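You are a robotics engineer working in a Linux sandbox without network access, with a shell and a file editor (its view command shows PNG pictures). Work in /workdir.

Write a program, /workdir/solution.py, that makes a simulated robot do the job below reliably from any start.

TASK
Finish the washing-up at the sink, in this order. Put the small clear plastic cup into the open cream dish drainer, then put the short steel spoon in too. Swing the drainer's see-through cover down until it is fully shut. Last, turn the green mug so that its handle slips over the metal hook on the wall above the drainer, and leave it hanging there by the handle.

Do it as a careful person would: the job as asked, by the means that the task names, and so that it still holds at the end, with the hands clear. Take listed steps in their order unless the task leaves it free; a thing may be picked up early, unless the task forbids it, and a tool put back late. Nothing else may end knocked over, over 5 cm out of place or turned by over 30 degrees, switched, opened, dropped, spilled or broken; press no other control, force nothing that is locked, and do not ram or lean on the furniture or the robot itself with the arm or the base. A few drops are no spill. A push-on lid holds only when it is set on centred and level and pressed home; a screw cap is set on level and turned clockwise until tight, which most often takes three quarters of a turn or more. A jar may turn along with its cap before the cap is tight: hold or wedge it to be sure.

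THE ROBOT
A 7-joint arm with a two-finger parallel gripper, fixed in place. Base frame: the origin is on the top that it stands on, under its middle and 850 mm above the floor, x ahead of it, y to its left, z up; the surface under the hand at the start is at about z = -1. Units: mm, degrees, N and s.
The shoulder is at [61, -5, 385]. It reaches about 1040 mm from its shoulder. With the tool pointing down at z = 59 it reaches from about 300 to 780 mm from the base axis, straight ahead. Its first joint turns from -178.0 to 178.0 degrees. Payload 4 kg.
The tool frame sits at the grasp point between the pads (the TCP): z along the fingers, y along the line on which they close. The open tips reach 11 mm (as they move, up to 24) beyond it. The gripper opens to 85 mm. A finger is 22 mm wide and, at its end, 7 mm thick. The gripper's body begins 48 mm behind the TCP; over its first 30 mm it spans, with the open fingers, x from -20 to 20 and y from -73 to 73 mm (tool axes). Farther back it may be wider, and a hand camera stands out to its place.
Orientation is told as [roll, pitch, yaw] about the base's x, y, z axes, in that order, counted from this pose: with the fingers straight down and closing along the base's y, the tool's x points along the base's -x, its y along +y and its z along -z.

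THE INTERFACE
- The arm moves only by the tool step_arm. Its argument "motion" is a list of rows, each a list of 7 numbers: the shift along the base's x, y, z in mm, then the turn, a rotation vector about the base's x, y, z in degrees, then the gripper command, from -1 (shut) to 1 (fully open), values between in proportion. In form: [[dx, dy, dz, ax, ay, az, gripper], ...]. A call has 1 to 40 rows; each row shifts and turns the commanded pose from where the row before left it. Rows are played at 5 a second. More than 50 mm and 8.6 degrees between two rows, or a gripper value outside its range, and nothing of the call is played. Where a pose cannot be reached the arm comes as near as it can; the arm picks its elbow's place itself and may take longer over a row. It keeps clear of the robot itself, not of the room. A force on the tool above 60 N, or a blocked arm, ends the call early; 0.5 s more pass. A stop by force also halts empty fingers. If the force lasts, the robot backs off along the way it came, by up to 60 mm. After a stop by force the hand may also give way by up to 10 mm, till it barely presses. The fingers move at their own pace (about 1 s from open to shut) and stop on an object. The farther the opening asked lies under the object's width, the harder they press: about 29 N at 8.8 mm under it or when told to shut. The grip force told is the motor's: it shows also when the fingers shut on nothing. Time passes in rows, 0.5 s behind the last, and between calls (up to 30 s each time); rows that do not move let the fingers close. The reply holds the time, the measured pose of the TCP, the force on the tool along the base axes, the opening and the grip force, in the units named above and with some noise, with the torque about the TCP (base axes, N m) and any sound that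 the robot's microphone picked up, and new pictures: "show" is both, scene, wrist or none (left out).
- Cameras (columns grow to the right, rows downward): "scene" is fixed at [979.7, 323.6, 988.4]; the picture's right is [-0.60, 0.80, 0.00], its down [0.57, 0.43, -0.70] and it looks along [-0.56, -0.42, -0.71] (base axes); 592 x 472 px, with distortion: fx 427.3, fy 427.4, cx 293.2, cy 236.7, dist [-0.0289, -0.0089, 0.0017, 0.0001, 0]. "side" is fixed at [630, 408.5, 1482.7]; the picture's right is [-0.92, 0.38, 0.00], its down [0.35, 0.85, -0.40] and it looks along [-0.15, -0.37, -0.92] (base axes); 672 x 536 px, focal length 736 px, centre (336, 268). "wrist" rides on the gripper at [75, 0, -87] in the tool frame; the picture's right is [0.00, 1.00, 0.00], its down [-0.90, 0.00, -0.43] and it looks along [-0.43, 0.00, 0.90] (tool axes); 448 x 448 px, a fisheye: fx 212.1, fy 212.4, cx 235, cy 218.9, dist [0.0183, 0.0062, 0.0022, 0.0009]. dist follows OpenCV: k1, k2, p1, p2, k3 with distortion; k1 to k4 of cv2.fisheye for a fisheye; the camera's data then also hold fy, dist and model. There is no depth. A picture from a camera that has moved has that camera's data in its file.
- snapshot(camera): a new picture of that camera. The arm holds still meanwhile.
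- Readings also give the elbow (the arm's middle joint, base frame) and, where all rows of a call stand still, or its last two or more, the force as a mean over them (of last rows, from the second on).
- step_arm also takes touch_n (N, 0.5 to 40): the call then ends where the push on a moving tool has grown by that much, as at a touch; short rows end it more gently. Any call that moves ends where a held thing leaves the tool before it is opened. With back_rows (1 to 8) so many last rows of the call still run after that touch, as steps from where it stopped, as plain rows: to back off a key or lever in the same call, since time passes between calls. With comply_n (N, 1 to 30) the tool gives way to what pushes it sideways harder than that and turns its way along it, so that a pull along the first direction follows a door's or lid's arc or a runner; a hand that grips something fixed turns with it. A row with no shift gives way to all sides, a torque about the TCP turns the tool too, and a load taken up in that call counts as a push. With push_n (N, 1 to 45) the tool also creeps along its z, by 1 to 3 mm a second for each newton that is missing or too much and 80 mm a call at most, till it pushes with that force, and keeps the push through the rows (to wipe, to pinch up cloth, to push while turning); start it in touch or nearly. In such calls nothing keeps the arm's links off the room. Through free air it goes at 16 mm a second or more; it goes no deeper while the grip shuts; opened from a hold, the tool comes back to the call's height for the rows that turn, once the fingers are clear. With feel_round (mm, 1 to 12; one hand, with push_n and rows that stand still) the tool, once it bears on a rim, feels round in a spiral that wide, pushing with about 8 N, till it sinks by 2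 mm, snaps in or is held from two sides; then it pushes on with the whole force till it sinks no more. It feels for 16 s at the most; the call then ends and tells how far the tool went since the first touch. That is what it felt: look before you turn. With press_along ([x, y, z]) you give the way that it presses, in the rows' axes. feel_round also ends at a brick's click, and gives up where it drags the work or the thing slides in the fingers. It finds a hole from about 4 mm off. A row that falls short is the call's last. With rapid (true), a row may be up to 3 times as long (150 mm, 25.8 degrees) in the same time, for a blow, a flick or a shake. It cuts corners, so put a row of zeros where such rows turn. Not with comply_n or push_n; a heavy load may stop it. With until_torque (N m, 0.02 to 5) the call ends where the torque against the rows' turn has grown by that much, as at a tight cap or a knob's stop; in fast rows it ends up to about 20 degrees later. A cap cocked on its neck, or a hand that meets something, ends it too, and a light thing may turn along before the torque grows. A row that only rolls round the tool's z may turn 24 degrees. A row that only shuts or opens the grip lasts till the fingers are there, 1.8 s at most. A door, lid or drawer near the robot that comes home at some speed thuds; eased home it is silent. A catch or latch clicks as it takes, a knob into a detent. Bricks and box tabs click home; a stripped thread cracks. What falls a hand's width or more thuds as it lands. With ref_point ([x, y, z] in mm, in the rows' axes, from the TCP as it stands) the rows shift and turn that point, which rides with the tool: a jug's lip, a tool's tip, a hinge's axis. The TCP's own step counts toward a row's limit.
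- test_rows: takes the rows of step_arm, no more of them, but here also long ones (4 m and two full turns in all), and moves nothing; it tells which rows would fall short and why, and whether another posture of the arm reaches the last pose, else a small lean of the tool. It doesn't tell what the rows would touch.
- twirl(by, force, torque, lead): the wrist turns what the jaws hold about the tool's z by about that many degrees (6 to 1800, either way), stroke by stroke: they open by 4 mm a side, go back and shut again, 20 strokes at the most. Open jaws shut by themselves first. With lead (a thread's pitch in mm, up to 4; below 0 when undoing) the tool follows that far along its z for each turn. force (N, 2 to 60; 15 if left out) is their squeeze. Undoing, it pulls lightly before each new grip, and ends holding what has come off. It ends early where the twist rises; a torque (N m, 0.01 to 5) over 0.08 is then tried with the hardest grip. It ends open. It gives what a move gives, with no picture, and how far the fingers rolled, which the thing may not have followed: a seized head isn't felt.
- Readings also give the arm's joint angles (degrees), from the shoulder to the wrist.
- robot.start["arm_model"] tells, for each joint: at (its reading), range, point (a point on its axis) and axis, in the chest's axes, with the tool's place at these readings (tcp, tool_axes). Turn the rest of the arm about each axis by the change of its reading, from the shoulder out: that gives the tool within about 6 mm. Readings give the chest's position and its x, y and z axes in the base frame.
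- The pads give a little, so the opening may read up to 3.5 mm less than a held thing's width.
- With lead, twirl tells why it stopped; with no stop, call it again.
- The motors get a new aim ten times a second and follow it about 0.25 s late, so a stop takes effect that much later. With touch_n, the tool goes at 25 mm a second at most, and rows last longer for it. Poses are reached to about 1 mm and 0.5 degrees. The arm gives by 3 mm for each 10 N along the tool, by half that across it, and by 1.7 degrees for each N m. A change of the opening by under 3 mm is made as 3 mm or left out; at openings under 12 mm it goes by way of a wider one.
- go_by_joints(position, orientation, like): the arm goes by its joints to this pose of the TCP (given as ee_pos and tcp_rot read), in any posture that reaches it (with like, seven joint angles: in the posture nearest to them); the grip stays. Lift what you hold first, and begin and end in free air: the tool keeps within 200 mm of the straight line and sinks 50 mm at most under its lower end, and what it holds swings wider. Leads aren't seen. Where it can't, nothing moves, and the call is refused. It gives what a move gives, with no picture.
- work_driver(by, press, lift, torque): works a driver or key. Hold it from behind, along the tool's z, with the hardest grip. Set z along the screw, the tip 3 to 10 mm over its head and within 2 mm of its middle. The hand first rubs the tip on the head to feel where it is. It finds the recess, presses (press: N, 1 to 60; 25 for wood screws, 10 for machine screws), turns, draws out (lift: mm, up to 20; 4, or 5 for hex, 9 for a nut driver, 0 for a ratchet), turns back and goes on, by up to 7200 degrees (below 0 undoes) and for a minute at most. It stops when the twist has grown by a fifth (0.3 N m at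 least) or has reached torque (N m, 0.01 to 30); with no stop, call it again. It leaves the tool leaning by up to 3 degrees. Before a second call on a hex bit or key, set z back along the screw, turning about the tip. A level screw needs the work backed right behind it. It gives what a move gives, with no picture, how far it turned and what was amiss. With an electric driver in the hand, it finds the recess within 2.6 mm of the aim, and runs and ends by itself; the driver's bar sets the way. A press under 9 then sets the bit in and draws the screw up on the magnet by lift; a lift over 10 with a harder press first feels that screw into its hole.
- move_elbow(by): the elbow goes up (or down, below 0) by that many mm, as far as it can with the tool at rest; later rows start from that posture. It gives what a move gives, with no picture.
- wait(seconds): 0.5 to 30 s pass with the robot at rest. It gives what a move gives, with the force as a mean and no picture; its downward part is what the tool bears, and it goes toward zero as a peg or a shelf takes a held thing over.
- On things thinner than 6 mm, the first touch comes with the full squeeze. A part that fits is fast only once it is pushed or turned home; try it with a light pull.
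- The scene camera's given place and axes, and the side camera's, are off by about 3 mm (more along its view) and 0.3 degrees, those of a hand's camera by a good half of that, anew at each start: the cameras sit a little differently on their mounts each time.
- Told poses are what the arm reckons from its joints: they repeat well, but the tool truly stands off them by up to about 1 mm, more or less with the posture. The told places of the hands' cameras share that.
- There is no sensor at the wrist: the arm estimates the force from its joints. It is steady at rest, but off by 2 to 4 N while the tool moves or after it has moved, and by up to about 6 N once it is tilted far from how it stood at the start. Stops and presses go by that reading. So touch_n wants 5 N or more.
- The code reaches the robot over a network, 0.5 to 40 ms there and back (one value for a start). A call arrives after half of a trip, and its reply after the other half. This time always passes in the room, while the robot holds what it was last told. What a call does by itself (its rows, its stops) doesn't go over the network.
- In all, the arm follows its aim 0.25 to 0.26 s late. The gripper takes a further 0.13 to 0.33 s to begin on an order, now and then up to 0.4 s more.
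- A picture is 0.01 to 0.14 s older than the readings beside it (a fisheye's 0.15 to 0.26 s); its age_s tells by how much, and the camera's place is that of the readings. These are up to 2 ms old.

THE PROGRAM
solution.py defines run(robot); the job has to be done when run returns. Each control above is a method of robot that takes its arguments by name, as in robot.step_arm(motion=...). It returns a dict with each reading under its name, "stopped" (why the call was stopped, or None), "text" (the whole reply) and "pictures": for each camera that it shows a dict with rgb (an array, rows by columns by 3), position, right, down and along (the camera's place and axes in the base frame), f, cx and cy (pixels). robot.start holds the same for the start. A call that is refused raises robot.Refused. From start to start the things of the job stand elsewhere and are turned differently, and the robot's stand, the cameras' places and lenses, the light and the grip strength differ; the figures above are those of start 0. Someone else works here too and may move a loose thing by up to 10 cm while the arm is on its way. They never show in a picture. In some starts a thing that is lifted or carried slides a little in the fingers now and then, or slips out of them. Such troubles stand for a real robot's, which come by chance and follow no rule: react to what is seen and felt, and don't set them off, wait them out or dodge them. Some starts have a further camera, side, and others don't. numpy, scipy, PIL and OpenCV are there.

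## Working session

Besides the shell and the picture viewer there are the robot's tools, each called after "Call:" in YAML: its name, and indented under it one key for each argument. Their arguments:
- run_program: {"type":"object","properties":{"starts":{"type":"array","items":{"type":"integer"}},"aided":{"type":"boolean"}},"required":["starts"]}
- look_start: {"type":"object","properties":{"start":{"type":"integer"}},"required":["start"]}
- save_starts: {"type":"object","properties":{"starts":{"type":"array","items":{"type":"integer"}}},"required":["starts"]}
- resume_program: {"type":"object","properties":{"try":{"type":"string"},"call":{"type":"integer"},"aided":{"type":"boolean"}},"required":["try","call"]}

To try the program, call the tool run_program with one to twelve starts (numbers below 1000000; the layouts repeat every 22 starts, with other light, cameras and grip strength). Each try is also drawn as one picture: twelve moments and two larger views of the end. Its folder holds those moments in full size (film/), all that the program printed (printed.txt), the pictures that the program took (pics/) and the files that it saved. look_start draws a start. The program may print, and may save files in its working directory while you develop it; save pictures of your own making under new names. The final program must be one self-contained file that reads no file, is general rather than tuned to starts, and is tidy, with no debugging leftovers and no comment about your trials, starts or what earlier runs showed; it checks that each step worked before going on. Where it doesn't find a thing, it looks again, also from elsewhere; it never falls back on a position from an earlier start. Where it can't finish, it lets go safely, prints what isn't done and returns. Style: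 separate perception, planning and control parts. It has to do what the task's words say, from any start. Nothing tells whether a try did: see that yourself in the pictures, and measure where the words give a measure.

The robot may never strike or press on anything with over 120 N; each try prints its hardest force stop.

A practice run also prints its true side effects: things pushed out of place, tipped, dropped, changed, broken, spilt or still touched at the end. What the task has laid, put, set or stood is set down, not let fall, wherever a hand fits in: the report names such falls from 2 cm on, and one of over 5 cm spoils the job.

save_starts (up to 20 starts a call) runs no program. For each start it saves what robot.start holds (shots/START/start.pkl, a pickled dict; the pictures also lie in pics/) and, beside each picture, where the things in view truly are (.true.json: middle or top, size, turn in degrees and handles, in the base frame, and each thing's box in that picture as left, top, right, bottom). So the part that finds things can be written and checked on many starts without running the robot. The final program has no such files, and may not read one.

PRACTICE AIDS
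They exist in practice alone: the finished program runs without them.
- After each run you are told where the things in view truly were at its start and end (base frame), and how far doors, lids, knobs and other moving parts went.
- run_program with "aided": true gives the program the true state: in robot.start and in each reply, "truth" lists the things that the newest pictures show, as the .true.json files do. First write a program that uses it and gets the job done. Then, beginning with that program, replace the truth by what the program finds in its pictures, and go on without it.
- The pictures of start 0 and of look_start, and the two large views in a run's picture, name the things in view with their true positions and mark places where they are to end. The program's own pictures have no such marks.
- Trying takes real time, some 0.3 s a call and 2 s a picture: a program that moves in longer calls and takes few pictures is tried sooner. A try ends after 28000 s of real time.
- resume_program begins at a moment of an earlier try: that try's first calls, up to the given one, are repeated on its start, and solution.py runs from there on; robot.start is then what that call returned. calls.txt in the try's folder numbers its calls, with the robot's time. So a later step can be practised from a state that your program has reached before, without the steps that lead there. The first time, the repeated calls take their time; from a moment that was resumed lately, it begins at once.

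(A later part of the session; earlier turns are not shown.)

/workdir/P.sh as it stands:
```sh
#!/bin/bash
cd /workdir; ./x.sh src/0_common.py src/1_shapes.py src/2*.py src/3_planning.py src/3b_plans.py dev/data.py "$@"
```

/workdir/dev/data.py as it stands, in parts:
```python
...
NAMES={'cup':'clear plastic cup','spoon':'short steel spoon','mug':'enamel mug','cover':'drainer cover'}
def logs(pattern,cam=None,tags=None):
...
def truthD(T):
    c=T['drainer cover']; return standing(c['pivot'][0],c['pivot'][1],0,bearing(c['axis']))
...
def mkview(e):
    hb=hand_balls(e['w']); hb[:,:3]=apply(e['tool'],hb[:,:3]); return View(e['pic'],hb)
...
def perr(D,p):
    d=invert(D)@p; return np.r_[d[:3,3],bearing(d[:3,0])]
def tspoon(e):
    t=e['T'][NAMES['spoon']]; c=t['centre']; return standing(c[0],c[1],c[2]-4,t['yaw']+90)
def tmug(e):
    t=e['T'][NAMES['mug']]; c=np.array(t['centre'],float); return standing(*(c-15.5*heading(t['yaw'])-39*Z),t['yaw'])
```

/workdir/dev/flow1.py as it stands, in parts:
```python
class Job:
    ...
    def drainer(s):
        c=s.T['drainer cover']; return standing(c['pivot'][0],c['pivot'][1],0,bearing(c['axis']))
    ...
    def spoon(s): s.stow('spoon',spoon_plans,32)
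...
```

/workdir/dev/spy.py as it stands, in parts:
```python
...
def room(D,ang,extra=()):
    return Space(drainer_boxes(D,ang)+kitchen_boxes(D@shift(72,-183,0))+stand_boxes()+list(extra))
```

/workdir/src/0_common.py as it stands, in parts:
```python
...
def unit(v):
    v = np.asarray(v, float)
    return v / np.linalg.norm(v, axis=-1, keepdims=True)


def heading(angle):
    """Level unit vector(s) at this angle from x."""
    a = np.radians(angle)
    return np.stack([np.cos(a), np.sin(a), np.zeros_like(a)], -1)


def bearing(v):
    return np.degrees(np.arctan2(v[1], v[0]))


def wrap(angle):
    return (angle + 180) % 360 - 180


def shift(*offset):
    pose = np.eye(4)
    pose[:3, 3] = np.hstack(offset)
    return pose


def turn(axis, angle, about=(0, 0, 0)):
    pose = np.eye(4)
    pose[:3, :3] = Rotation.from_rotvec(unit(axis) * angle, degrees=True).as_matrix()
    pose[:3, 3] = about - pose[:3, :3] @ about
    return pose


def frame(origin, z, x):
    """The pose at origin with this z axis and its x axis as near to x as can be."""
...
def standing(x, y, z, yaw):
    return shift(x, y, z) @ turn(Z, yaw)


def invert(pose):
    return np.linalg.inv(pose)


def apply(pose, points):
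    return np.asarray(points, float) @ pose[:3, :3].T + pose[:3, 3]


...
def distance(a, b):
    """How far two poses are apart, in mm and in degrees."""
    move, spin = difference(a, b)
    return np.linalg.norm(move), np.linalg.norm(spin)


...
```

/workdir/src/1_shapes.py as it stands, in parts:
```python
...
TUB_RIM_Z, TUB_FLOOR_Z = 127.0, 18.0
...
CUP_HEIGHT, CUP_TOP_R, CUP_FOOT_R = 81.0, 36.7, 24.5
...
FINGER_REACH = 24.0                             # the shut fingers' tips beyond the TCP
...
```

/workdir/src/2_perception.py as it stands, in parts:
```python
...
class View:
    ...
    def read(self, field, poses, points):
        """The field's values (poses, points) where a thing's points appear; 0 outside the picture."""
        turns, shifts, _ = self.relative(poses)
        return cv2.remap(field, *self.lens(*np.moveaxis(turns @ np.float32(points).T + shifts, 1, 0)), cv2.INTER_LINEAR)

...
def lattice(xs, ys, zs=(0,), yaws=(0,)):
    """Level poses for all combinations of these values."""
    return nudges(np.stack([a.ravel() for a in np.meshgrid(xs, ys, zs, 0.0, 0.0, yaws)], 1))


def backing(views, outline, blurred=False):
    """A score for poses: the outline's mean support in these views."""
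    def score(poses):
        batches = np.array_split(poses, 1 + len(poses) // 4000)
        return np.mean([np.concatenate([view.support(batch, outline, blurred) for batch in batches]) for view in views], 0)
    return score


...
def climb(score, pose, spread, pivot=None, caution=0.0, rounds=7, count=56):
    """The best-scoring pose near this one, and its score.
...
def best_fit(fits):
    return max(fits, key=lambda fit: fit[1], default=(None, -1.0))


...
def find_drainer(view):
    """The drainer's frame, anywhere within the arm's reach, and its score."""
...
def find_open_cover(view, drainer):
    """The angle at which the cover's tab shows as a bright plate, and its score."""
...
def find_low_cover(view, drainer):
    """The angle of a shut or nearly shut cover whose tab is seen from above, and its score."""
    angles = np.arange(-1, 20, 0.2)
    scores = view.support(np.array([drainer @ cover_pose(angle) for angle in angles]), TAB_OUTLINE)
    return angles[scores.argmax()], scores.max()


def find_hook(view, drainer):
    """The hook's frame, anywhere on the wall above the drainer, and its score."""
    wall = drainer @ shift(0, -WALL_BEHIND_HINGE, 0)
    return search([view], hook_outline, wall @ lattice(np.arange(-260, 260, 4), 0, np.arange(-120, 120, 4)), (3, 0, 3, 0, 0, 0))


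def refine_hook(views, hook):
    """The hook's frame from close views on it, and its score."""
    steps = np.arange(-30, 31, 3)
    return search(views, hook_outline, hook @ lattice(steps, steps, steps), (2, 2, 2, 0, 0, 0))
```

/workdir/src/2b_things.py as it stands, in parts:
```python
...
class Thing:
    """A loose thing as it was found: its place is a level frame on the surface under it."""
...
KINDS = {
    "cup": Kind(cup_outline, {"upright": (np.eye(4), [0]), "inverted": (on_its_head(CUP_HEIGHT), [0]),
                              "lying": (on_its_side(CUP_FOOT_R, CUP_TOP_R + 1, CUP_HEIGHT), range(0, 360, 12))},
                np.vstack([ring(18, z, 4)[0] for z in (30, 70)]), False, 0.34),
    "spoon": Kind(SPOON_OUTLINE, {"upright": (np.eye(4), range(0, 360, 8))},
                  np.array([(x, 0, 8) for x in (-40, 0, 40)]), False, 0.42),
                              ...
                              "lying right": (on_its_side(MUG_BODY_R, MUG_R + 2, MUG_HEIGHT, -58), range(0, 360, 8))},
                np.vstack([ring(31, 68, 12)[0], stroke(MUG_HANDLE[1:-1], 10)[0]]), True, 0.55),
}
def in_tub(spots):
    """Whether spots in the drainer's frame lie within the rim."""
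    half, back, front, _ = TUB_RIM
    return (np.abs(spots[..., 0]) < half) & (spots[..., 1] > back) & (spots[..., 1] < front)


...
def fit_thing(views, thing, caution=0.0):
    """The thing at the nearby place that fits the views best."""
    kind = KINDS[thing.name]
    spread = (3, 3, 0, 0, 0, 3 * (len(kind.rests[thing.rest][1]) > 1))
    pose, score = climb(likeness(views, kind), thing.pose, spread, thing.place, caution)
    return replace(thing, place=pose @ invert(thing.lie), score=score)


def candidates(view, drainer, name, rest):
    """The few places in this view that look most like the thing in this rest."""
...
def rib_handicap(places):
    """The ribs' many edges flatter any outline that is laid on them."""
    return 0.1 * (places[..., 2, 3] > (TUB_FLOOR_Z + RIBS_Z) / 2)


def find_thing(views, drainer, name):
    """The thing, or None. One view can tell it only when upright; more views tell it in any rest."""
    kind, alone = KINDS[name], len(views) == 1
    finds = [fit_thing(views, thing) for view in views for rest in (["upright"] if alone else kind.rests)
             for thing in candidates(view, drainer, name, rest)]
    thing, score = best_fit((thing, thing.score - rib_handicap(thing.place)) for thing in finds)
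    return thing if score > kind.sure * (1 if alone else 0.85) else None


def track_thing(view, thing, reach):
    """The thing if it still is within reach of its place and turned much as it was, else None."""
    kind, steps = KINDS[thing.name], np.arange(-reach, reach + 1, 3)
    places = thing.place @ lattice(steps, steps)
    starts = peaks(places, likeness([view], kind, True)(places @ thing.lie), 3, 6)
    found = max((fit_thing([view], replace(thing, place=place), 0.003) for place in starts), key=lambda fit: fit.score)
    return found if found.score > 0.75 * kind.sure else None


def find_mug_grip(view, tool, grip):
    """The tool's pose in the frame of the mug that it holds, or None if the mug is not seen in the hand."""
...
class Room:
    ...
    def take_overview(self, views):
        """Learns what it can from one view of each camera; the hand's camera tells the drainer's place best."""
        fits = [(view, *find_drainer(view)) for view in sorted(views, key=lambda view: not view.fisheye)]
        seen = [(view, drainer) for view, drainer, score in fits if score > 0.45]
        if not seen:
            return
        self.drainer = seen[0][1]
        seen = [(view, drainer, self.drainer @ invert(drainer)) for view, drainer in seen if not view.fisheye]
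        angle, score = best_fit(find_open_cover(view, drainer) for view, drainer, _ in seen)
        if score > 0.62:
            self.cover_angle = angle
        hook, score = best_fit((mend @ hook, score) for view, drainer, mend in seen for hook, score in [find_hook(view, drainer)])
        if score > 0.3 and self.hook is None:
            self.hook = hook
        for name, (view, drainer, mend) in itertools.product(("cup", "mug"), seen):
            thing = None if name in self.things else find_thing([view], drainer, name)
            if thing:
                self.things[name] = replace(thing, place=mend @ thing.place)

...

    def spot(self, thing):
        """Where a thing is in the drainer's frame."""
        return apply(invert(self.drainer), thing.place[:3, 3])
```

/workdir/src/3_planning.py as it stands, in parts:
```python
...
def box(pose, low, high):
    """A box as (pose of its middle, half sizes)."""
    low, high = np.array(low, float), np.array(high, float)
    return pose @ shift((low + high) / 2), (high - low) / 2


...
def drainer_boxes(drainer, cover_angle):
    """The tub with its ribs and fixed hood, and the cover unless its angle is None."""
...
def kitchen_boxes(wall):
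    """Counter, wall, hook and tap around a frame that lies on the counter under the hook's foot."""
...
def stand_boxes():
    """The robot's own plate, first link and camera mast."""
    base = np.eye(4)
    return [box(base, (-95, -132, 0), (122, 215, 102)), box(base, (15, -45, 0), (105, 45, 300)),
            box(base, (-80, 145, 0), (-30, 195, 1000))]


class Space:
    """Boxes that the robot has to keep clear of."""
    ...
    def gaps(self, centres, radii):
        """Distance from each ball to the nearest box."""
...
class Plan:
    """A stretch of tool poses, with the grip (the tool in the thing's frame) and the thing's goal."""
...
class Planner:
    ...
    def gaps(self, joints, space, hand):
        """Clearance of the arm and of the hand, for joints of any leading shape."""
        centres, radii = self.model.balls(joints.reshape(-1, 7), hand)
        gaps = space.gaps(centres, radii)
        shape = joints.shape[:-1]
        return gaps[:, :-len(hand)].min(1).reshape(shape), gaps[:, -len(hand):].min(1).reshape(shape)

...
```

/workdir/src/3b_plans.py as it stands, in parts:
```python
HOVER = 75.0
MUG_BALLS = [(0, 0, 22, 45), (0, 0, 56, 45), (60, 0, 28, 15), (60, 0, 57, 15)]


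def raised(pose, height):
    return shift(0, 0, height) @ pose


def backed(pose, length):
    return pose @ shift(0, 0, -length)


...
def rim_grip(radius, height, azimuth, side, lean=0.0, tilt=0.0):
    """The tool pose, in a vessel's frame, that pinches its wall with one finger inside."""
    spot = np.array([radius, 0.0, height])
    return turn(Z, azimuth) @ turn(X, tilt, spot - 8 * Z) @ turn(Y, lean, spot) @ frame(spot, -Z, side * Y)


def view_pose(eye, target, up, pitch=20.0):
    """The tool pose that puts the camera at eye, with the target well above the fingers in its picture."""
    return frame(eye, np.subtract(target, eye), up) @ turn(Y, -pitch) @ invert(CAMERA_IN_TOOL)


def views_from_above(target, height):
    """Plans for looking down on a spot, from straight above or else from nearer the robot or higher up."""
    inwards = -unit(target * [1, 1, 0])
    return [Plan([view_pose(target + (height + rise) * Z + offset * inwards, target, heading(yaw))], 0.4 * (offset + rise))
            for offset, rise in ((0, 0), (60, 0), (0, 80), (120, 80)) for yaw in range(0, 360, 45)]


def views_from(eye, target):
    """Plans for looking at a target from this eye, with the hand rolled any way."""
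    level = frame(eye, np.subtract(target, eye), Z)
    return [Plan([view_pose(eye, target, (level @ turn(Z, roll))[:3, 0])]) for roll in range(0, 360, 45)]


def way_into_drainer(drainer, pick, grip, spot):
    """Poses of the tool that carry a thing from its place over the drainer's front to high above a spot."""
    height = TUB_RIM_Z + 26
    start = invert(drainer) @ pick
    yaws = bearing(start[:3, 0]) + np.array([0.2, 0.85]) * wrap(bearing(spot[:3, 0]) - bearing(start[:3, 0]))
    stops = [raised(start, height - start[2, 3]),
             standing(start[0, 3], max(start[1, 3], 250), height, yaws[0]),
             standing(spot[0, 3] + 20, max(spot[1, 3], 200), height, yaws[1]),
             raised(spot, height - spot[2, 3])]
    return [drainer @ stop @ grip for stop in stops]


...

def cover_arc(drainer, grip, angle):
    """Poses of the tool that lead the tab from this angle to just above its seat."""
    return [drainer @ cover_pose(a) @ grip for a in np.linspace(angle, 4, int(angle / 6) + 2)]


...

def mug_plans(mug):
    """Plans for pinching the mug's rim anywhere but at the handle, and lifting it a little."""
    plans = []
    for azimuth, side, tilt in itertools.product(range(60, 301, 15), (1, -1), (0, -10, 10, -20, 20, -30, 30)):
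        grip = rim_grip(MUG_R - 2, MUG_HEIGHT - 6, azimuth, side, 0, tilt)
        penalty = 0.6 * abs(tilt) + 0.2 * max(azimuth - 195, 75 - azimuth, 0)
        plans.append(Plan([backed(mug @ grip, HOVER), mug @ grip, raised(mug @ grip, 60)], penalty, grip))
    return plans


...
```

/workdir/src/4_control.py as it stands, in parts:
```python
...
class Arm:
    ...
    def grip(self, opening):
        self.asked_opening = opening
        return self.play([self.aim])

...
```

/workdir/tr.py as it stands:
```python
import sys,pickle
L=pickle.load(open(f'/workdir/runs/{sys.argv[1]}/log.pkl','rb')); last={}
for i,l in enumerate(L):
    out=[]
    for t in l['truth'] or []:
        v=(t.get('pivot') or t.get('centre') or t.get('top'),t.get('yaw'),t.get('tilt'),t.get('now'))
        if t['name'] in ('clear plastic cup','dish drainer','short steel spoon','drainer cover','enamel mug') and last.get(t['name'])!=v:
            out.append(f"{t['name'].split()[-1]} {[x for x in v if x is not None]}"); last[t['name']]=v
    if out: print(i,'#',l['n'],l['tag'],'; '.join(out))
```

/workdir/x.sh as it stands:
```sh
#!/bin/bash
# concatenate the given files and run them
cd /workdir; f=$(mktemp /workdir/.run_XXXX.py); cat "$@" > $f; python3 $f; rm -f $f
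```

```bash
cd /workdir && cat > dev/p26.py <<'E'
def tthing(name,e):
    t=e['T'][NAMES[name]]; c=np.array(t['centre'],float)
    p={'cup':lambda:standing(c[0],c[1],c[2]-41,0),'spoon':lambda:tspoon(e),'mug':lambda:tmug(e)}[name]()
    return Thing(name,'upright',p,0)
rng=np.random.default_rng(1)
for k in KINDS.values(): k.sure=0
for name,tags in (('cup',('cuphover','cupleft')),('spoon',('spoonhover','spoonleft')),('mug',('mughover',))):
  for e in logs('01[23]_start*','wrist',tags):
    v=mkview(e); T=tthing(name,e); t0=time.time()
    f=track_thing(v,replace(T,place=T.place@standing(*rng.normal(0,3,2),0,rng.normal(0,2))),15); dt=time.time()-t0
    false=[]
    for r in (30,45,70,100):
        fs=[]
        for a in range(0,360,45):
            g=track_thing(v,replace(T,place=T.place@standing(*(r*heading(a)),0)),15)
            fs.append(0 if g is None or distance(g.place,T.place)[0]<8 else g.score)
        false.append(max(fs))
    print(f"{e['id']:28s} {f.score:.2f} err",perr(T.place,f.place),'false',' '.join('%.2f'%x for x in false),'%.2fs'%dt)
for run in ('012_start1','013_start2','013_start3','013_start4','013_start5','013_start6'):
    hov=list(logs(run,'wrist',['mughover']))[-1]; g=list(logs(run,'wrist',['muggrip']))[-1]; grip=invert(tmug(hov))@g['tool']
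    e=list(logs(run,'wrist',['prehang']))[-1]; v=mkview(e); c=e['T'][NAMES['mug']]['centre']; out=[]
    for p in (np.eye(4),turn(Y,12),turn(Y,-20),shift(4,0,-5)@turn(Y,6)):
        t0=time.time(); f=find_mug_grip(v,e['tool'],grip@p); out.append(None if f is None else (apply(e['tool']@invert(f),(15.5,0,39))-c,apply(invert(f),(67,0,45))))
    print(run,*out,'%.2f'%(time.time()-t0))
    for tag in ('hook1','hook2','hung'):
      for e in logs(run,None,[tag]):
        v=mkview(e); W=truthD(e['T'])@shift(72,-175,0); steps=(-15,0,15)
        print('     ',tag,e['cam'],'%.2f'%v.read(v.green,W[None],lattice(steps,40,np.add(steps,441))[:,:3,3]).mean(),end='')
    print()
E
./P.sh dev/p26.py 2>&1 | sed 's/array//g'
```

```text
012_start0:3:cuphover        0.48 err [-0.3  1.3  0.   0.7] false 0.23 0.14 0.18 0.26 0.02s
012_start1:3:cuphover        0.36 err [0.8 2.5 0.  0.9] false 0.20 0.18 0.18 0.24 0.02s
012_start1:4:cuphover        0.49 err [-1.8  3.2  0.   0.7] false 0.14 0.16 0.16 0.16 0.02s
012_start1:7:cupleft         0.44 err [-1.3  2.5  0.   1.1] false 0.19 0.15 0.18 0.18 0.02s
013_start0:3:cuphover        0.48 err [ 0.1  0.9  0.  -1. ] false 0.23 0.13 0.18 0.26 0.02s
013_start0:14:cuphover       0.47 err [-0.4  1.5  0.  -0.6] false 0.05 0.13 0.20 0.19 0.02s
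013_start0:17:cupleft        0.53 err [-0.2  0.3  0.   0. ] false 0.18 0.14 0.19 0.20 0.02s
013_start2:3:cuphover        0.48 err [-1.4  1.1  0.   2. ] false 0.19 0.18 0.18 0.19 0.02s
013_start2:6:cupleft         0.47 err [-1.3  1.1  0.  -0.3] false 0.20 0.15 0.18 0.17 0.02s
013_start3:3:cuphover        0.48 err [1.6 1.9 0.  0.4] false 0.17 0.15 0.19 0.17 0.02s
013_start3:6:cupleft         0.46 err [ 2.2 -0.5  0.  -0.8] false 0.09 0.14 0.18 0.18 0.02s
013_start4:3:cuphover        0.52 err [-0.5 -0.8  0.   1.3] false 0.24 0.24 0.22 0.19 0.02s
013_start4:6:cupleft         0.46 err [-2.1  0.5  0.   0.3] false 0.13 0.16 0.16 0.16 0.02s
013_start5:3:cuphover        0.49 err [-2.1  0.1  0.  -1.4] false 0.17 0.19 0.16 0.21 0.02s
013_start5:15:cuphover       0.46 err [-2.   1.   0.  -0.2] false 0.17 0.17 0.18 0.18 0.02s
013_start5:18:cupleft        0.47 err [-1.8 -0.4  0.  -1. ] false 0.09 0.17 0.19 0.19 0.02s
013_start6:3:cuphover        0.46 err [-0.8  0.1  0.   0.6] false 0.14 0.18 0.17 0.25 0.02s
013_start6:6:cupleft         0.36 err [-0.3 -1.6  0.  -1. ] false 0.16 0.14 0.15 0.17 0.02s
012_start1:10:spoonhover     0.54 err [1.  1.3 0.  0. ] false 0.33 0.16 0.16 0.16 0.01s
012_start1:13:spoonleft      0.58 err [2.4 1.5 0.  0.4] false 0.37 0.19 0.17 0.17 0.01s
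013_start0:20:spoonhover     0.58 err [-1.3  0.7  0.  -0.2] false 0.41 0.19 0.15 0.14 0.01s
013_start0:27:spoonhover     0.55 err [-2.   0.8  0.   0.4] false 0.36 0.26 0.14 0.14 0.01s
013_start2:9:spoonhover      0.53 err [-0.  -0.9  0.  -0.3] false 0.37 0.19 0.14 0.14 0.01s
013_start2:12:spoonleft      0.53 err [ 0.7 -0.9  0.  -0.2] false 0.32 0.18 0.18 0.25 0.01s
013_start3:9:spoonhover      0.49 err [-0.3  0.3  0.  -0.2] false 0.34 0.17 0.15 0.15 0.01s
013_start3:12:spoonleft      0.53 err [2.5 0.6 0.  0.7] false 0.31 0.24 0.18 0.26 0.01s
013_start4:9:spoonhover      0.48 err [-0.4 -0.   0.  -0.2] false 0.31 0.21 0.11 0.11 0.01s
013_start4:12:spoonleft      0.58 err [-1.   0.1  0.  -0. ] false 0.38 0.21 0.22 0.15 0.01s
013_start5:21:spoonhover     0.49 err [-2.  -0.8  0.  -0.1] false 0.29 0.21 0.13 0.09 0.01s
013_start5:24:spoonleft      0.59 err [-1.1 -0.7  0.   0.2] false 0.39 0.24 0.15 0.14 0.01s
013_start6:9:spoonhover      0.51 err [1.  0.7 0.  0.1] false 0.30 0.25 0.10 0.09 0.01s
013_start6:16:spoonhover     0.51 err [0.3 0.9 0.  0.6] false 0.30 0.24 0.11 0.11 0.01s
013_start6:19:spoonleft      0.58 err [-0.1  0.4  0.   0.6] false 0.28 0.25 0.19 0.14 0.01s
012_start1:31:mughover       0.71 err [1.6 0.5 0.  0. ] false 0.31 0.24 0.25 0.26 0.03s
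013_start0:50:mughover       0.75 err [2.1 1.1 0.  0.1] false 0.40 0.34 0.20 0.16 0.03s
013_start2:31:mughover       0.67 err [ 0.3 -1.2  0.  -0.6] false 0.26 0.22 0.21 0.23 0.03s
013_start3:31:mughover       0.66 err [-1.1 -1.2  0.  -3.3] false 0.35 0.30 0.23 0.23 0.04s
013_start4:31:mughover       0.62 err [-0.8 -0.3  0.   0.5] false 0.17 0.21 0.25 0.28 0.04s
013_start5:43:mughover       0.75 err [ 0.6  2.   0.  -0.4] false 0.00 0.22 0.23 0.18 0.04s
013_start6:39:mughover       0.68 err [ 0.6 -1.2  0.  -2.4] false 0.30 0.19 0.20 0.18 0.04s
012_start1 (([ 1.9,  0.1, -1.4]), ([66.7, 13.1, 29.7])) (([ 1.9,  0.1, -1.4]), ([66.7, 13.1, 29.7])) (([ 1.8, -0.1, -1.3]), ([66.7, 12.9, 29. ])) (([ 2.4,  0.8, -2.5]), ([66.2, 13.2, 30.3])) 0.13
      hook1 wrist 0.00      hook1 scene 0.00      hook1 side 0.00      hook2 wrist 0.00      hung wrist 0.06      hung scene 0.96      hung side 0.78
013_start2 (([-1.1,  0. , -1.7]), ([65.2, 12.3, 25.5])) (([-0.2,  2.7, -4.8]), ([63.7, 13.4, 31.9])) (([-1. ,  0.2, -1.9]), ([65.1, 12.3, 25.7])) (([-0.3,  4.8, -6.2]), ([61.8, 14.4, 32.1])) 0.14
      hook1 wrist 0.00      hook1 scene 0.00      hook1 side 0.00      hook2 wrist 0.00      hung wrist 0.13      hung scene 0.99      hung side 0.65
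013_start3 (([-0.8,  2.5, -1.2]), ([-51. , -71.8,  36.2])) (([-0.8,  2.4, -1.3]), ([-51. , -71.9,  36.3])) (([-0.7,  2. , -1.8]), ([-50.9, -72.7,  37. ])) (([-2.2,  3.3, -3.1]), ([-44.8, -80.3,  35.2])) 0.15
      hook1 wrist 0.00      hook1 scene 0.00      hook1 side 0.00      hook2 wrist 0.00      hung wrist 0.51      hung scene 0.93      hung side 0.96
013_start4 (([ 0.2,  2.1, -0.3]), ([63.8,  9.8, 26.3])) (([ 0.2,  2.1, -0.3]), ([63.8,  9.8, 26.2])) (([ 0.1,  2. , -0.2]), ([63.8,  9.8, 26.2])) (([ 0.4,  2.6, -1. ]), ([63.4, 10. , 27. ])) 0.13
      hook1 wrist 0.00      hook1 scene 0.00      hook1 side 0.00      hook2 wrist 0.00      hung wrist 0.00      hung scene 0.97      hung side 0.91
013_start5 (([1.2, 0.2, 0.9]), ([66.6, 29.3, 31.3])) (([1.4, 0.4, 0.4]), ([66.3, 29.4, 31.8])) (([1.4, 0.3, 0.5]), ([66.4, 29.4, 31.7])) (([1.5, 0.5, 0.3]), ([66.3, 29.6, 32. ])) 0.14
      hook1 wrist 0.00      hook1 scene 0.00      hook1 side 0.00      hook2 wrist 0.00      hung wrist 0.08      hung scene 0.97      hung side 0.59
013_start6 (([-3.7, -1. ,  2.8]), ([54.7, 74.7, 27.6])) (([-3.7, -1. ,  2.9]), ([54.7, 74.7, 27.5])) (([-2.9, -1.1,  1.3]), ([54.6, 75.3, 28.8])) (([-1.9, -1.1, -0.4]), ([53.9, 76.7, 30.6])) 0.16
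      hook1 wrist 0.00      hook1 scene 0.00      hook1 side 0.00      hook2 wrist 0.00      hung wrist 0.01      hung scene 0.73      hung side 0.74
```

```bash
cd /workdir && python3 tr.py 013_start5 | cut -c1-220; cat > dev/p27.py <<'E'
for run in ('013_start5','013_start4','012_start1'):
  for e in logs(run,'wrist'):
    v=mkview(e); D=truthD(e['T'])
    p,s=climb(backing([v],DRAINER_OUTLINE),D,(3,3,0,0,0,0.8)); g,gs=find_drainer(v)
    print(f"{e['id']:28s} local {s:.2f}",perr(D,p),f'global {gs:.2f}',perr(D,g))
E
./P.sh dev/p27.py
```

```text
0 # 4 survey cup [[375.0, 559.0, 44.0], -81.0, 0]; drainer [[301.0, 177.0, 18.0], -45.0]; spoon [[266.0, 469.0, 7.0], 45.0, 4]; cover [[421.0, 184.0, 279.0], 112.0]; mug [[562.0, 399.0, 42.0], -45.0, 0]
4 # 16 cupmissed cup [[413.0, 516.0, 44.0], -81.0, 0]
16 # 44 cuplifted cup [[408.0, 518.0, 193.0], -78.0, 3]
17 # 50 cupover cup [[314.0, 136.0, 69.0], -78.0, 3]
18 # 55 cupleft cup [[312.0, 135.0, 58.0], -78.0, 0]
22 # 70 spoonlifted spoon [[266.0, 469.0, 151.0], 45.0, 4]
23 # 74 spoonover cup [[316.0, 132.0, 58.0], -78.0, 0]; spoon [[284.0, 212.0, 31.0], -10.0, 9]
24 # 79 spoonleft spoon [[285.0, 213.0, 21.0], -10.0, 4]
31 # 99 tabhover drainer [[302.0, 177.0, 18.0], -45.0]; cover [[422.0, 184.0, 279.0], -0.0]
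44 # 137 muggrip mug [[564.0, 400.0, 43.0], -44.0, 0]
45 # 140 muglifted mug [[565.0, 399.0, 101.0], -43.0, 2]
46 # 145 prehang mug [[525.0, 218.0, 543.0], -72.0, 49]
49 # 150 above mug [[566.0, 177.0, 533.0], -72.0, 49]
50 # 155 in mug [[567.0, 178.0, 495.0], -72.0, 49]
51 # 158 swung mug [[552.0, 148.0, 457.0], -21.0, 54]
52 # 163 hung mug [[565.0, 136.0, 442.0], -2.0, 60]
013_start5:0:survey          local 0.31 [1.3 1.9 0.  0. ] global 0.26 [ 1.2 16.3  0.  -0.5]
013_start5:3:cuphover        local 0.08 [-2.2  5.5  0.   0.3] global 0.22 [ 199.2 -315.1    0.   -76.2]
013_start5:4:cupmissed       local -0.00 [-1.2 -2.9  0.   1.1] global 0.17 [ 215.2 -280.1    0.    14.4]
013_start5:6:trouble         local -0.00 [-1.  -1.9  0.   1.1] global 0.18 [ 211.4 -267.9    0.    14.4]
013_start5:9:trouble2        local -0.00 [-1.2 -2.3  0.   1.1] global 0.17 [ 213.2 -272.     0.    14.3]
013_start5:12:survey         local 0.31 [ 1.2  2.   0.  -0.1] global 0.27 [6.4 8.9 0.  3.4]
013_start5:15:cuphover       local 0.11 [ 2.3  4.4  0.  -0.5] global 0.16 [ 295.2 -218.1    0.   164.7]
013_start5:16:cuplifted      local 0.32 [-1.  13.1  0.   0.5] global 0.27 [ 33.9 193.1   0.   89.1]
013_start5:17:cupover        local 0.13 [-3.3  2.5  0.  -2.3] global 0.13 [  -3.5 -167.7    0.  -106. ]
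013_start5:18:cupleft        local 0.34 [-1.4 -5.4  0.  -0.7] global 0.23 [ -66.4 -353.8    0.  -106.4]
013_start5:21:spoonhover     local 0.15 [ 1.5  2.8  0.  -0.2] global 0.24 [ 39.4 160.1   0.   89.9]
013_start5:22:spoonlifted    local 0.43 [-0.5  0.4  0.   0.1] global 0.27 [103.6  98.9   0.  179. ]
013_start5:23:spoonover      local 0.16 [-3.9 -0.1  0.   0.2] global 0.14 [ 131.8   55.1    0.  -179.8]
013_start5:24:spoonleft      local 0.41 [ 1.7 -4.3  0.  -0.5] global 0.34 [ 0.2 47.5  0.  -2.6]
013_start5:27:drainer        local 0.63 [ 0.1 -3.4  0.  -0.4] global 0.63 [ 0.1 -3.4  0.  -0.4]
013_start5:30:tabhover       local 0.58 [ 1.5  4.3  0.  -0.1] global 0.58 [ 1.5  4.3  0.  -0.1]
013_start5:31:tabhover       local 0.23 [-3.7  3.2  0.  -0.7] global 0.30 [ 213.2 -152.4    0.   124.7]
013_start5:32:tableft        local 0.23 [-14.8  12.6   0.    0. ] global 0.32 [ 119.7 -279.2    0.   110.7]
013_start5:35:shut           local 0.54 [ 1.9  0.1  0.  -0.4] global 0.54 [ 1.9 -0.   0.  -0.4]
013_start5:36:hook1          local 0.00 [-4.7  2.7  0.   0.1] global 0.24 [390.5  16.3   0.   -3. ]
013_start5:39:hook2          local 0.00 [-3.6  3.4  0.   0.2] global 0.22 [-812.9 -441.6    0.    36.5]
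013_start5:40:mugview        local 0.32 [ 1.2 -2.   0.  -0.3] global 0.19 [322.  155.4   0.  179.9]
013_start5:43:mughover       local 0.26 [ 2.2 -2.7  0.  -0.4] global 0.21 [335.1   3.7   0.  -90.2]
013_start5:44:muggrip        local 0.04 [7.3 4.7 0.  1.5] global 0.07 [412.5 149.7   0.   -6.3]
013_start5:45:muglifted      local 0.26 [ 2.1 -5.7  0.  -1. ] global 0.15 [328.8 125.9   0.  -91.3]
013_start5:46:prehang        local 0.66 [ 3.6 -2.   0.  -1.1] global 0.66 [ 3.6 -1.9  0.  -1.1]
013_start5:49:above          local 0.68 [ 3.1 -3.   0.  -0.6] global 0.68 [ 3.2 -3.1  0.  -0.6]
013_start5:50:in             local 0.67 [ 3.8 -3.1  0.  -0.4] global 0.67 [ 3.8 -3.1  0.  -0.4]
013_start5:51:swung          local 0.07 [-4.8 -1.9  0.   1.8] global 0.31 [350.7  40.3   0.  -10.9]
013_start5:52:hung           local 0.23 [2.8 0.7 0.  0.8] global 0.33 [348.9  52.7   0.  -91.6]
013_start4:0:survey          local 0.44 [-1.3  0.4  0.  -0.1] global 0.38 [-37.2  -1.7   0.    1.2]
013_start4:3:cuphover        local 0.19 [ -4.8 -11.1   0.   -0.9] global 0.17 [-66.1  71.3   0.   73.3]
013_start4:4:cuplifted       local 0.54 [-2.3  0.7  0.  -0.2] global 0.44 [-35.5  14.6   0.   -0.5]
013_start4:5:cupover         local 0.16 [-2.1  4.7  0.  -0.3] global 0.15 [ 67.6 -44.    0.  164.2]
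013_start4:6:cupleft         local 0.34 [-2.3  1.6  0.  -0.1] global 0.25 [ -65.9 -356.     0.  -105.5]
013_start4:9:spoonhover      local 0.13 [ 0.6  0.7  0.  -0.1] global 0.21 [ 58.6 169.8   0.   89.7]
013_start4:10:spoonlifted    local 0.43 [ 0.7  0.6  0.  -0.1] global 0.31 [ 133.3  121.7    0.  -177.7]
013_start4:11:spoonover      local 0.13 [-0.6 -1.6  0.  -0.4] global 0.13 [106.4 -18.7   0.  179.8]
013_start4:12:spoonleft      local 0.45 [-0.5 -0.8  0.  -0.6] global 0.38 [ 0.3 73.5  0.  -0.5]
013_start4:15:drainer        local 0.56 [1.7 0.8 0.  0.4] global 0.56 [1.6 0.8 0.  0.4]
013_start4:18:tabhover       local 0.58 [ 1.1  4.1  0.  -0.2] global 0.58 [ 1.   4.2  0.  -0.2]
013_start4:19:tabhover       local 0.15 [-3.6  5.9  0.  -2.9] global 0.28 [  13.4 -212.     0.   169.1]
013_start4:20:tableft        local 0.15 [-3.   0.3  0.   1.6] global 0.35 [ 221.9 -173.1    0.   126.3]
013_start4:23:shut           local 0.58 [ 0.8 -0.   0.  -0.2] global 0.58 [ 0.8 -0.   0.  -0.2]
013_start4:24:hook1          local 0.00 [-3.6  3.4  0.   0.2] global 0.23 [399.5  20.2   0.   -2.3]
013_start4:27:hook2          local 0.00 [-3.6  3.4  0.   0.2] global 0.21 [-717.6 -358.     0.    34.5]
013_start4:28:mugview        local 0.36 [1.2 0.9 0.  0.4] global 0.35 [-0.2 71.5  0.  -0.9]
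013_start4:31:mughover       local 0.15 [-0.2  1.7  0.  -0.1] global 0.15 [392.6 155.7   0.   89.6]
013_start4:32:muggrip        local 0.01 [-5.1 -1.1  0.   1.2] global 0.09 [229.8 216.6   0.   85.4]
013_start4:33:muglifted      local 0.12 [-0.4  0.6  0.  -0.1] global 0.12 [299.7 211.5   0.  179.8]
013_start4:34:prehang        local 0.27 [ 3.3 -0.3  0.   0.4] global 0.32 [ 208.5   61.7    0.  -170.3]
013_start4:37:above          local 0.27 [ 2.9  1.5  0.  -0.1] global 0.33 [ 218.4   62.1    0.  -170. ]
013_start4:38:in             local 0.29 [ 2.4 -0.1  0.   0.5] global 0.34 [138.7   2.3   0.   -1.2]
013_start4:39:swung          local 0.13 [-2.5  2.4  0.  -1.2] global 0.25 [ 317.8 -101.6    0.   -20.1]
013_start4:40:hung           local 0.24 [5.9 1.7 0.  0.4] global 0.27 [383.1 161.4   0.  179.9]
012_start1:0:survey          local 0.46 [-0.8  1.1  0.   0.1] global 0.38 [-36.   -1.2   0.    1.4]
012_start1:3:cuphover        local 0.10 [8.1 2.  0.  1.3] global 0.17 [146.  172.8   0.  179.3]
012_start1:4:cuphover        local 0.04 [9.8 2.6 0.  1.4] global 0.17 [65.4 58.4  0.  76.4]
012_start1:5:cuplifted       local 0.21 [3.9 5.6 0.  1.1] global 0.25 [ 26.  202.6   0.   88.5]
012_start1:6:cupover         local 0.12 [-0.7  1.4  0.  -2.1] global 0.15 [ -64.7 -484.7    0.  -104.5]
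012_start1:7:cupleft         local 0.34 [ 2.1 -0.8  0.  -0.3] global 0.24 [ -54.  -346.9    0.  -104.1]
012_start1:10:spoonhover     local 0.07 [7.  6.4 0.  1.5] global 0.21 [ 28.8 217.5   0.   87.9]
012_start1:11:spoonlifted    local 0.12 [-3.   1.5  0.  -0.9] global 0.23 [ 26.  219.8   0.   89.8]
012_start1:12:spoonover      local 0.07 [ 3.   6.2  0.  -0.1] global 0.08 [-170.6  344.3    0.  -116.9]
012_start1:13:spoonleft      local 0.55 [ 0.5  0.5  0.  -0.3] global 0.35 [ 1.9 77.6  0.  -2.3]
012_start1:16:drainer        local 0.64 [ 2.3 -0.4  0.  -0.2] global 0.64 [ 2.2 -0.4  0.  -0.3]
012_start1:19:tabhover       local 0.58 [ 3.5  5.7  0.  -0.1] global 0.58 [ 3.5  5.7  0.  -0.1]
012_start1:20:tableft        local 0.21 [-11.3  10.2   0.    0.3] global 0.25 [86.2 64.6  0.  42.6]
012_start1:23:shut           local 0.58 [ 2.6 -2.1  0.  -0. ] global 0.58 [ 2.6 -2.1  0.  -0. ]
012_start1:24:hook1          local 0.00 [-3.6  3.4  0.   0.2] global 0.14 [415.3  46.1   0.   85.6]
012_start1:27:hook2          local 0.00 [-3.6  3.4  0.   0.2] global 0.24 [-683.6 -325.8    0.    34.3]
012_start1:28:mugview        local 0.31 [-0.1 -2.   0.  -0.2] global 0.20 [338.5 151.    0.  179.1]
012_start1:31:mughover       local 0.24 [ 0.9 -8.   0.   0. ] global 0.18 [333.4 105.5   0.  -90.2]
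012_start1:32:muggrip        local 0.02 [5.6 5.2 0.  1. ] global 0.07 [ 281.4  246.3    0.  -151.7]
012_start1:33:muglifted      local 0.20 [ 1.1 -6.7  0.  -0.3] global 0.20 [ 1.1 -8.   0.  -0.4]
012_start1:34:prehang        local 0.24 [ 4.1 -2.3  0.  -0.2] global 0.30 [ 226.1   62.7    0.  -169.5]
012_start1:37:above          local 0.25 [ 4.1 -2.   0.  -0.3] global 0.29 [166.4  -3.4   0.   -2. ]
012_start1:38:in             local 0.28 [ 3.1 -3.1  0.   0.4] global 0.33 [137.9  -3.7   0.   -0.1]
012_start1:39:swung          local 0.10 [-5.1  0.9  0.   1.1] global 0.23 [ 303.4 -107.     0.   -22.3]
012_start1:40:hung           local 0.25 [ 3.8 -2.1  0.  -0.2] global 0.29 [ 381.8  157.     0.  -178.4]
```

```bash
cd /workdir && python3 - <<'E'
s=open('src/2b_things.py').read()
a=s.index('def find_thing('); b=s.index('def track_thing(')
s=s[:a]+'''def find_thing(views, drainer, name, rests, lenience=1.0):
    """The best match for a thing in one of these rests, or None if that is not good enough."""
    finds = [fit_thing(views, thing) for view in views for rest in rests for thing in candidates(view, drainer, name, rest)]
    thing, score = best_fit((thing, thing.score - rib_handicap(thing.place)) for thing in finds)
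    return thing if score > lenience * KINDS[name].sure else None


'''+s[b:]
a=s.index('        for name, (view, drainer, mend) in itertools.product'); b=s.index('    def spot(')
s=s[:a]+'''        for name, (view, drainer, mend) in itertools.product(("mug", "cup"), seen):
            thing = None if name in self.things else find_thing([view], drainer, name, ["upright"], 0.7)
            if thing and all(distance(thing.place, other.place)[0] > 60 for other in self.things.values()):
                self.things[name] = replace(thing, place=mend @ thing.place)

    def watch_drainer(self, view):
        """Corrects the drainer's place from a view that shows all of it; tells whether this one does."""
        pose, score = climb(backing([view], DRAINER_OUTLINE), self.drainer, (3, 3, 0, 0, 0, 0.8))
        if score < 0.48:
            pose, score = find_drainer(view)
        if score < 0.48:
            return False
        earlier = self.drainer_views[-2:] if distance(pose, self.drainer)[0] < 8 else []
        self.drainer_views = earlier + [view]
        self.drainer = climb(backing(self.drainer_views, DRAINER_OUTLINE), pose, (1.5, 1.5, 0, 0, 0, 0.4))[0]
        return True

'''+s[b:]
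s=s.replace('True, 0.55),','True, 0.62),').replace('return found if found.score > 0.75 * kind.sure else None','return found if found.score > 0.8 * kind.sure else None')
open('src/2b_things.py','w').write(s)

s=open('src/3b_plans.py').read()
a=s.index('def way_into_drainer('); b=s.index('def cover_arc(')
s=s[:a]+'''def way_into_drainer(drainer, thing, grip, spot):
    """Poses of the tool that carry a thing from its place to above a spot in the drainer."""
    start = invert(drainer) @ thing.place
    inside = in_tub(start[:3, 3])
    low = inside and (thing.name == "cup" or distance(start, spot)[0] < 20)
    height = start[2, 3] + 22 if low else TUB_RIM_Z + 26
    yaws = bearing(start[:3, 0]) + np.array([0.2, 0.85]) * wrap(bearing(spot[:3, 0]) - bearing(start[:3, 0]))
    round_front = [standing(start[0, 3], max(start[1, 3], 250), height, yaws[0]),
                   standing(spot[0, 3] + 20, max(spot[1, 3], 200), height, yaws[1])]
    stops = [raised(start, height - start[2, 3]), *([] if inside else round_front), raised(spot, height - spot[2, 3])]
    return [drainer @ stop @ thing.lie @ grip for stop in stops]


def stowing_plan(drainer, thing, grip, spot, penalty):
    """Going down on a thing and carrying it to above its spot."""
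    pick = thing.pose @ grip
    poses = [backed(pick, HOVER[thing.name]), raised(pick, 14 * (thing.name == "spoon"))]
    return Plan(poses + way_into_drainer(drainer, thing, grip, spot), penalty, grip, spot)


def lowering_plans(drainer, thing, plan):
    """The way on from a stowing plan: down to just above the spot and back out."""
    low = drainer @ raised(plan.goal, 12) @ thing.lie @ plan.grip
    return [Plan([way_into_drainer(drainer, thing, plan.grip, plan.goal)[-1], low, backed(low, HOVER[thing.name])])]


def cup_plans(room, cup):
    """Plans for taking an upright cup by its wall and standing it in the drainer."""
    plans = []
    own_yaw = bearing((invert(room.drainer) @ cup.place)[:3, 0])
    tilts = (0, -15, 15, -30, 30) if in_tub(room.spot(cup)) else (0, -15, 15)
    for yaw, side, tilt, final in itertools.product(range(0, 360, 30), (1, -1), tilts, (60, 90, 120)):
        grip = rim_grip(CUP_TOP_R - 1, CUP_HEIGHT - 5, yaw - own_yaw, side, 8, tilt)
        spot = standing(-108, 36, TUB_FLOOR_Z, own_yaw + final - yaw)
        if abs(wrap(yaw - final)) <= 150:
            plans.append(stowing_plan(room.drainer, cup, grip, spot, abs(tilt) * 2 + abs(wrap(yaw - final)) * 0.1))
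    return plans


def fallen_cup_plans(room, cup):
    """Plans for taking a cup that has fallen over round its girth, and laying it in the drainer as it lies."""
    if cup.rest == "lying":
        grips = [(turn(Z, lean) @ turn(Y, tilt, 30 * Z) @ frame((-abs(lean) / 4, 0, 30), X, side * Z), abs(lean) + abs(tilt + 8))
                 for lean, tilt, side in itertools.product((0, -15, 15, -30, 30), (-8, -28, 12, -43, 27), (1, -1))]
    else:
        grips = [(turn(Z, yaw) @ turn(Y, tilt, 25 * Z) @ frame(25 * Z, Z, X), abs(tilt))
                 for yaw, tilt in itertools.product(range(0, 360, 30), (0, -20, 20))]
    own_yaw = bearing((invert(room.drainer) @ cup.place)[:3, 0])
    return [stowing_plan(room.drainer, cup, grip, standing(-88, 40, TUB_FLOOR_Z, own_yaw + spin), penalty + 0.2 * abs(spin))
            for (grip, penalty), spin in itertools.product(grips, (0, -45, 45, -90, 90, -135, 135))]


def spoon_plans(room, spoon):
    """Plans for taking the spoon by its neck and laying it beside the cup."""
    places = [(-88, 122, 25), (-88, 122, 0), (-75, 118, 35), (-52, 105, 80), (-122, 100, 90), (-52, 60, 90), (-88, 70, 0)]
    spots = [(standing(x, y, TUB_FLOOR_Z, yaw + flip), 5 * rank) for rank, (x, y, yaw) in enumerate(places) for flip in (0, 180)]
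    around = obstacles(room, ["spoon"])
    balls = np.array(BALLS["spoon"])
    spots = [(spot, penalty) for spot, penalty in spots
             if around.gaps(apply(room.drainer @ raised(spot, 20), balls[:, :3]), balls[:, 3]).min() > 0]
    if in_goal(room.spot(spoon)):
        spots.append((invert(room.drainer) @ spoon.place, -30))
    tilts = (0, -20, 20, -35, 35) if in_tub(room.spot(spoon)) else (0, -20, 20)
    grips = [(turn(Y, tilt, (2, 0, 0)) @ frame((2, 0, FINGER_REACH), -Z, side * X), 2 * abs(tilt))
             for side in (1, -1) for tilt in tilts]
    return [stowing_plan(room.drainer, spoon, grip, spot, first + second) for grip, first in grips for spot, second in spots]


'''+s[b:]
s=s.replace('''HOVER = 75.0
MUG_BALLS = [(0, 0, 22, 45), (0, 0, 56, 45), (60, 0, 28, 15), (60, 0, 57, 15)]
''','''HOVER = {"cup": 75.0, "spoon": 100.0, "mug": 75.0}
BALLS = {"cup": [(0, 0, 24, 30), (0, 0, 58, 40)],
         "spoon": [(-55, 0, 4, 10), (-30, 0, 6, 10), (-5, 0, 8, 10), (30, 0, 8, 19), (52, 0, 8, 19)],
         "mug": [(0, 0, 22, 45), (0, 0, 56, 45), (60, 0, 28, 15), (60, 0, 57, 15)]}
BOUNDS = {"cup": ((-35, -35, 0), (35, 35, 82)), "mug": ((-35, -35, 0), (70, 35, 82))}


def obstacles(room, without=()):
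    """The space that the room's things take up, but for the named ones."""
    boxes = drainer_boxes(room.drainer, None if "cover" in without else room.cover_angle)
    boxes += [box(thing.pose, *BOUNDS[name]) for name, thing in room.things.items() if name in BOUNDS and name not in without]
    return Space(boxes + kitchen_boxes(room.hook) + stand_boxes())


def in_goal(spot):
    """Whether a spot in the drainer's frame lies well on the flat part of its floor."""
    return -150 < spot[0] < -30 and -5 < spot[1] < 165
''')
a=s.index('def views_from_above('); b=s.index('def views_from(')
s=s[:a]+'''def views_from_above(target, drainer, aside=0.0):
    """Plans for looking down on a spot from an eye that stands aside by so much, or as near to that as can be."""
    inwards, front = -unit(target * [1, 1, 0]), drainer[:3, 1]
    offsets = [0 * Z, 60 * inwards, 70 * front, 80 * Z, 140 * front, 120 * inwards + 80 * Z, 100 * (front + inwards)]
    return [Plan([view_pose(target + 275 * Z + offset, target, heading(yaw))], 0.4 * abs(np.linalg.norm(offset) - aside))
            for offset in offsets for yaw in range(0, 360, 45)]


'''+s[b:]
s=s.replace('''def mug_plans(mug):''','''def mug_plans(room, mug):''').replace('''        plans.append(Plan([backed(mug @ grip, HOVER), mug @ grip, raised(mug @ grip, 60)], penalty, grip))''','''        pick = mug.pose @ grip
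        plans.append(Plan([backed(pick, HOVER["mug"]), pick, raised(pick, 60)], penalty, grip))''')
open('src/3b_plans.py','w').write(s)
E
grep -n "def on_its_side" -A4 src/2b_things.py; ./P.sh <(cat <<'E'
L=KINDS['cup'].rests['lying'][0]; print(L.round(2))
for tilt in (-8,12,-28):
  g=turn(Y,tilt,30*Z)@frame((0,0,30),X,Z); print(tilt,(L@g).round(2)[:3])
E
)
```

```text
32:def on_its_side(foot, top, height, roll=0.0):
33-    """A vessel lying with its mouth towards x."""
34-    taper = np.degrees(np.arctan2(top - foot, height))
35-    return shift(-height / 2, 0, 0) @ turn(Y, 90 - taper) @ shift(-foot, 0, 0) @ turn(Z, roll)
36-
[[  0.2   0.    1.  -44.4]
 [  0.    1.    0.    0. ]
 [ -1.    0.    0.2  24.2]
 [  0.    0.    0.    1. ]]
-8 [[  0.9   0.    0.3 -14.8]
 [  0.   -1.    0.    0. ]
 [  0.3   0.   -0.9  29. ]]
12 [[  1.    0.   -0.1 -14.8]
 [  0.   -1.    0.    0. ]
 [ -0.1   0.   -1.   29. ]]
-28 [[  0.8   0.    0.6 -14.8]
 [  0.   -1.    0.    0. ]
 [  0.6   0.   -0.8  29. ]]
```

```bash
cd /workdir && cat > dev/p28.py <<'E'
for e in logs('01[23]_start*','wrist',('drainer','shut','tabhover')):
    v=mkview(e); D=truthD(e['T']); p,s=climb(backing([v],DRAINER_OUTLINE),D,(3,3,0,0,0,0.8))
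    print(f"{e['id']:28s} {s:.2f} true {e['T']['drainer cover']['now']} open %.1f %.2f"%find_open_cover(v,p),'low %.1f %.2f'%find_low_cover(v,p), apply(invert(D),v.eye))
for run in ('012_start1','013_start0','013_start2','013_start3','013_start4','013_start5','013_start6'):
    a=list(logs(run,'wrist',['hook1']))[0]; b=list(logs(run,'wrist',['hook2']))[0]; W=truthD(a['T'])@shift(72,-175,0); out=[]
    V=[mkview(a),mkview(b)]
    for off in ((0,0,0),(-7,4,8),(12,-9,-5),(-20,10,15)):
        h,s=refine_hook(V,W@shift(off)); out.append(f'{perr(W,h)[:3]} {s:.2f}')
    h,s=find_hook(V[1],truthD(a['T']))
    print(run,*out,'wide',perr(W,h)[:3],round(s,2))
E
./P.sh dev/p28.py
```

```text
012_start1:16:drainer        0.64 true 111.9 open 65.5 0.05 low 12.4 0.24 [-29.6 270.8 420.1]
012_start1:19:tabhover       0.58 true 111.9 open 113.5 0.54 low 19.6 0.21 [ 29.  -15.5 708.4]
012_start1:23:shut           0.58 true -0.0 open 26.5 0.08 low -1.0 0.33 [ -0.4 331.4 270.4]
013_start0:34:drainer        0.64 true 112.0 open 55.5 0.16 low -1.0 0.00 [-29.3 271.2 420.9]
013_start0:37:tabhover       0.61 true 112.0 open 113.0 0.56 low 19.2 0.30 [-18.2 -16.5 710.1]
013_start0:38:tabhover       0.17 true -0.0 open 25.0 0.06 low -0.2 0.21 [ 11.5 363.1 137.5]
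013_start0:42:shut           0.62 true -0.0 open 24.5 0.08 low -1.0 0.40 [  0.4 330.5 270.7]
013_start2:15:drainer        0.61 true 112.0 open 65.5 0.18 low 11.2 0.26 [-30.1 271.1 419.7]
013_start2:18:tabhover       0.57 true 112.0 open 111.5 0.61 low 18.8 0.26 [-18.9 -15.6 710.5]
013_start2:19:tabhover       0.16 true -0.0 open 24.0 0.32 low 18.4 0.24 [ 10.  364.3 137.1]
013_start2:23:shut           0.55 true -0.0 open 26.5 0.12 low -1.0 0.36 [ -0.1 331.5 270.4]
013_start3:15:drainer        0.61 true 112.0 open 111.5 0.00 low -1.0 0.00 [-29.8 269.4 420.4]
013_start3:18:tabhover       0.55 true 112.0 open 111.5 0.64 low 19.4 0.27 [-18.3 -17.3 709.2]
013_start3:19:tabhover       0.21 true -0.0 open 25.0 0.23 low -1.0 0.25 [ 11.3 362.1 137.6]
013_start3:23:shut           0.54 true -0.0 open 22.5 0.12 low -1.0 0.30 [  0.5 329.8 271. ]
013_start4:15:drainer        0.56 true 112.0 open 113.0 0.25 low 9.2 0.10 [-30.3 270.9 421.1]
013_start4:18:tabhover       0.58 true 112.0 open 111.5 0.57 low 19.8 0.28 [-19.4 -15.3 710.2]
013_start4:19:tabhover       0.15 true -0.0 open 24.0 0.18 low -0.4 0.26 [ 10.3 364.7 137.7]
013_start4:23:shut           0.58 true -0.0 open 22.0 0.11 low -1.0 0.37 [ -0.1 332.  270.6]
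013_start5:27:drainer        0.63 true 112.0 open 55.5 0.18 low 11.2 0.28 [-29.3 270.  420. ]
013_start5:30:tabhover       0.58 true 112.0 open 113.5 0.50 low 18.4 0.22 [ 29.2 -16.9 708. ]
013_start5:31:tabhover       0.23 true -0.0 open 25.5 0.20 low -0.4 0.29 [ 42.9 355.9 137.6]
013_start5:35:shut           0.54 true -0.0 open 22.0 0.10 low 11.8 0.25 [ -1.1 330.1 270.6]
013_start6:22:drainer        0.59 true 112.0 open 57.0 0.26 low 11.8 0.13 [-31.  270.4 420.9]
013_start6:25:tabhover       0.62 true 112.0 open 112.0 0.64 low 18.8 0.35 [-20.2 -16.1 709.9]
013_start6:26:tabhover       0.18 true -0.0 open 69.0 0.03 low 0.2 0.30 [  9.8 364.5 145.4]
013_start6:27:tabhover       0.23 true -0.0 open 69.5 0.03 low -1.0 0.19 [ 10.5 367.2 137.1]
013_start6:31:shut           0.59 true -0.0 open 26.5 0.09 low -0.4 0.41 [  0.9 331.1 270.7]
012_start1 [ 0.7 -0.9 -0.7] 0.56 [ 0.7 -1.  -0.7] 0.56 [ 0.7 -0.9 -0.7] 0.56 [ 0.7 -0.9 -0.7] 0.56 wide [ 0.6 -0.  -0.6] 0.54
013_start0 [-0.1  0.6  1.4] 0.56 [-0.1  0.7  1.4] 0.56 [-0.1  0.6  1.4] 0.56 [-0.1  0.6  1.4] 0.56 wide [-0.3  0.   1.2] 0.53
013_start2 [-0.7 -0.5  0.5] 0.52 [-0.7 -0.5  0.6] 0.52 [-0.7 -0.5  0.5] 0.52 [-0.7 -0.5  0.5] 0.52 wide [-0.8  0.   1.1] 0.51
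013_start3 [ 1.5 -4.8  0.4] 0.48 [ 1.6 -4.9  0.4] 0.48 [ 1.5 -4.8  0.4] 0.48 [ 1.6 -4.8  0.4] 0.48 wide [ 1.4  0.  -0.1] 0.47
013_start4 [-0.6  0.3  0.5] 0.53 [-0.6  0.3  0.5] 0.53 [-0.6  0.3  0.5] 0.53 [-0.6  0.3  0.5] 0.53 wide [-0.7  0.  -0.3] 0.5
013_start5 [-1.  -1.6  0.5] 0.46 [-1.  -1.6  0.5] 0.46 [-1.  -1.6  0.5] 0.46 [-1.  -1.6  0.5] 0.46 wide [-1.9  0.  -0. ] 0.4
013_start6 [-0.1  1.   2.1] 0.57 [-0.1  1.   2.1] 0.57 [-0.  1.  2.] 0.57 [-0.1  1.   2.1] 0.57 wide [0.  0.  2.1] 0.58
```

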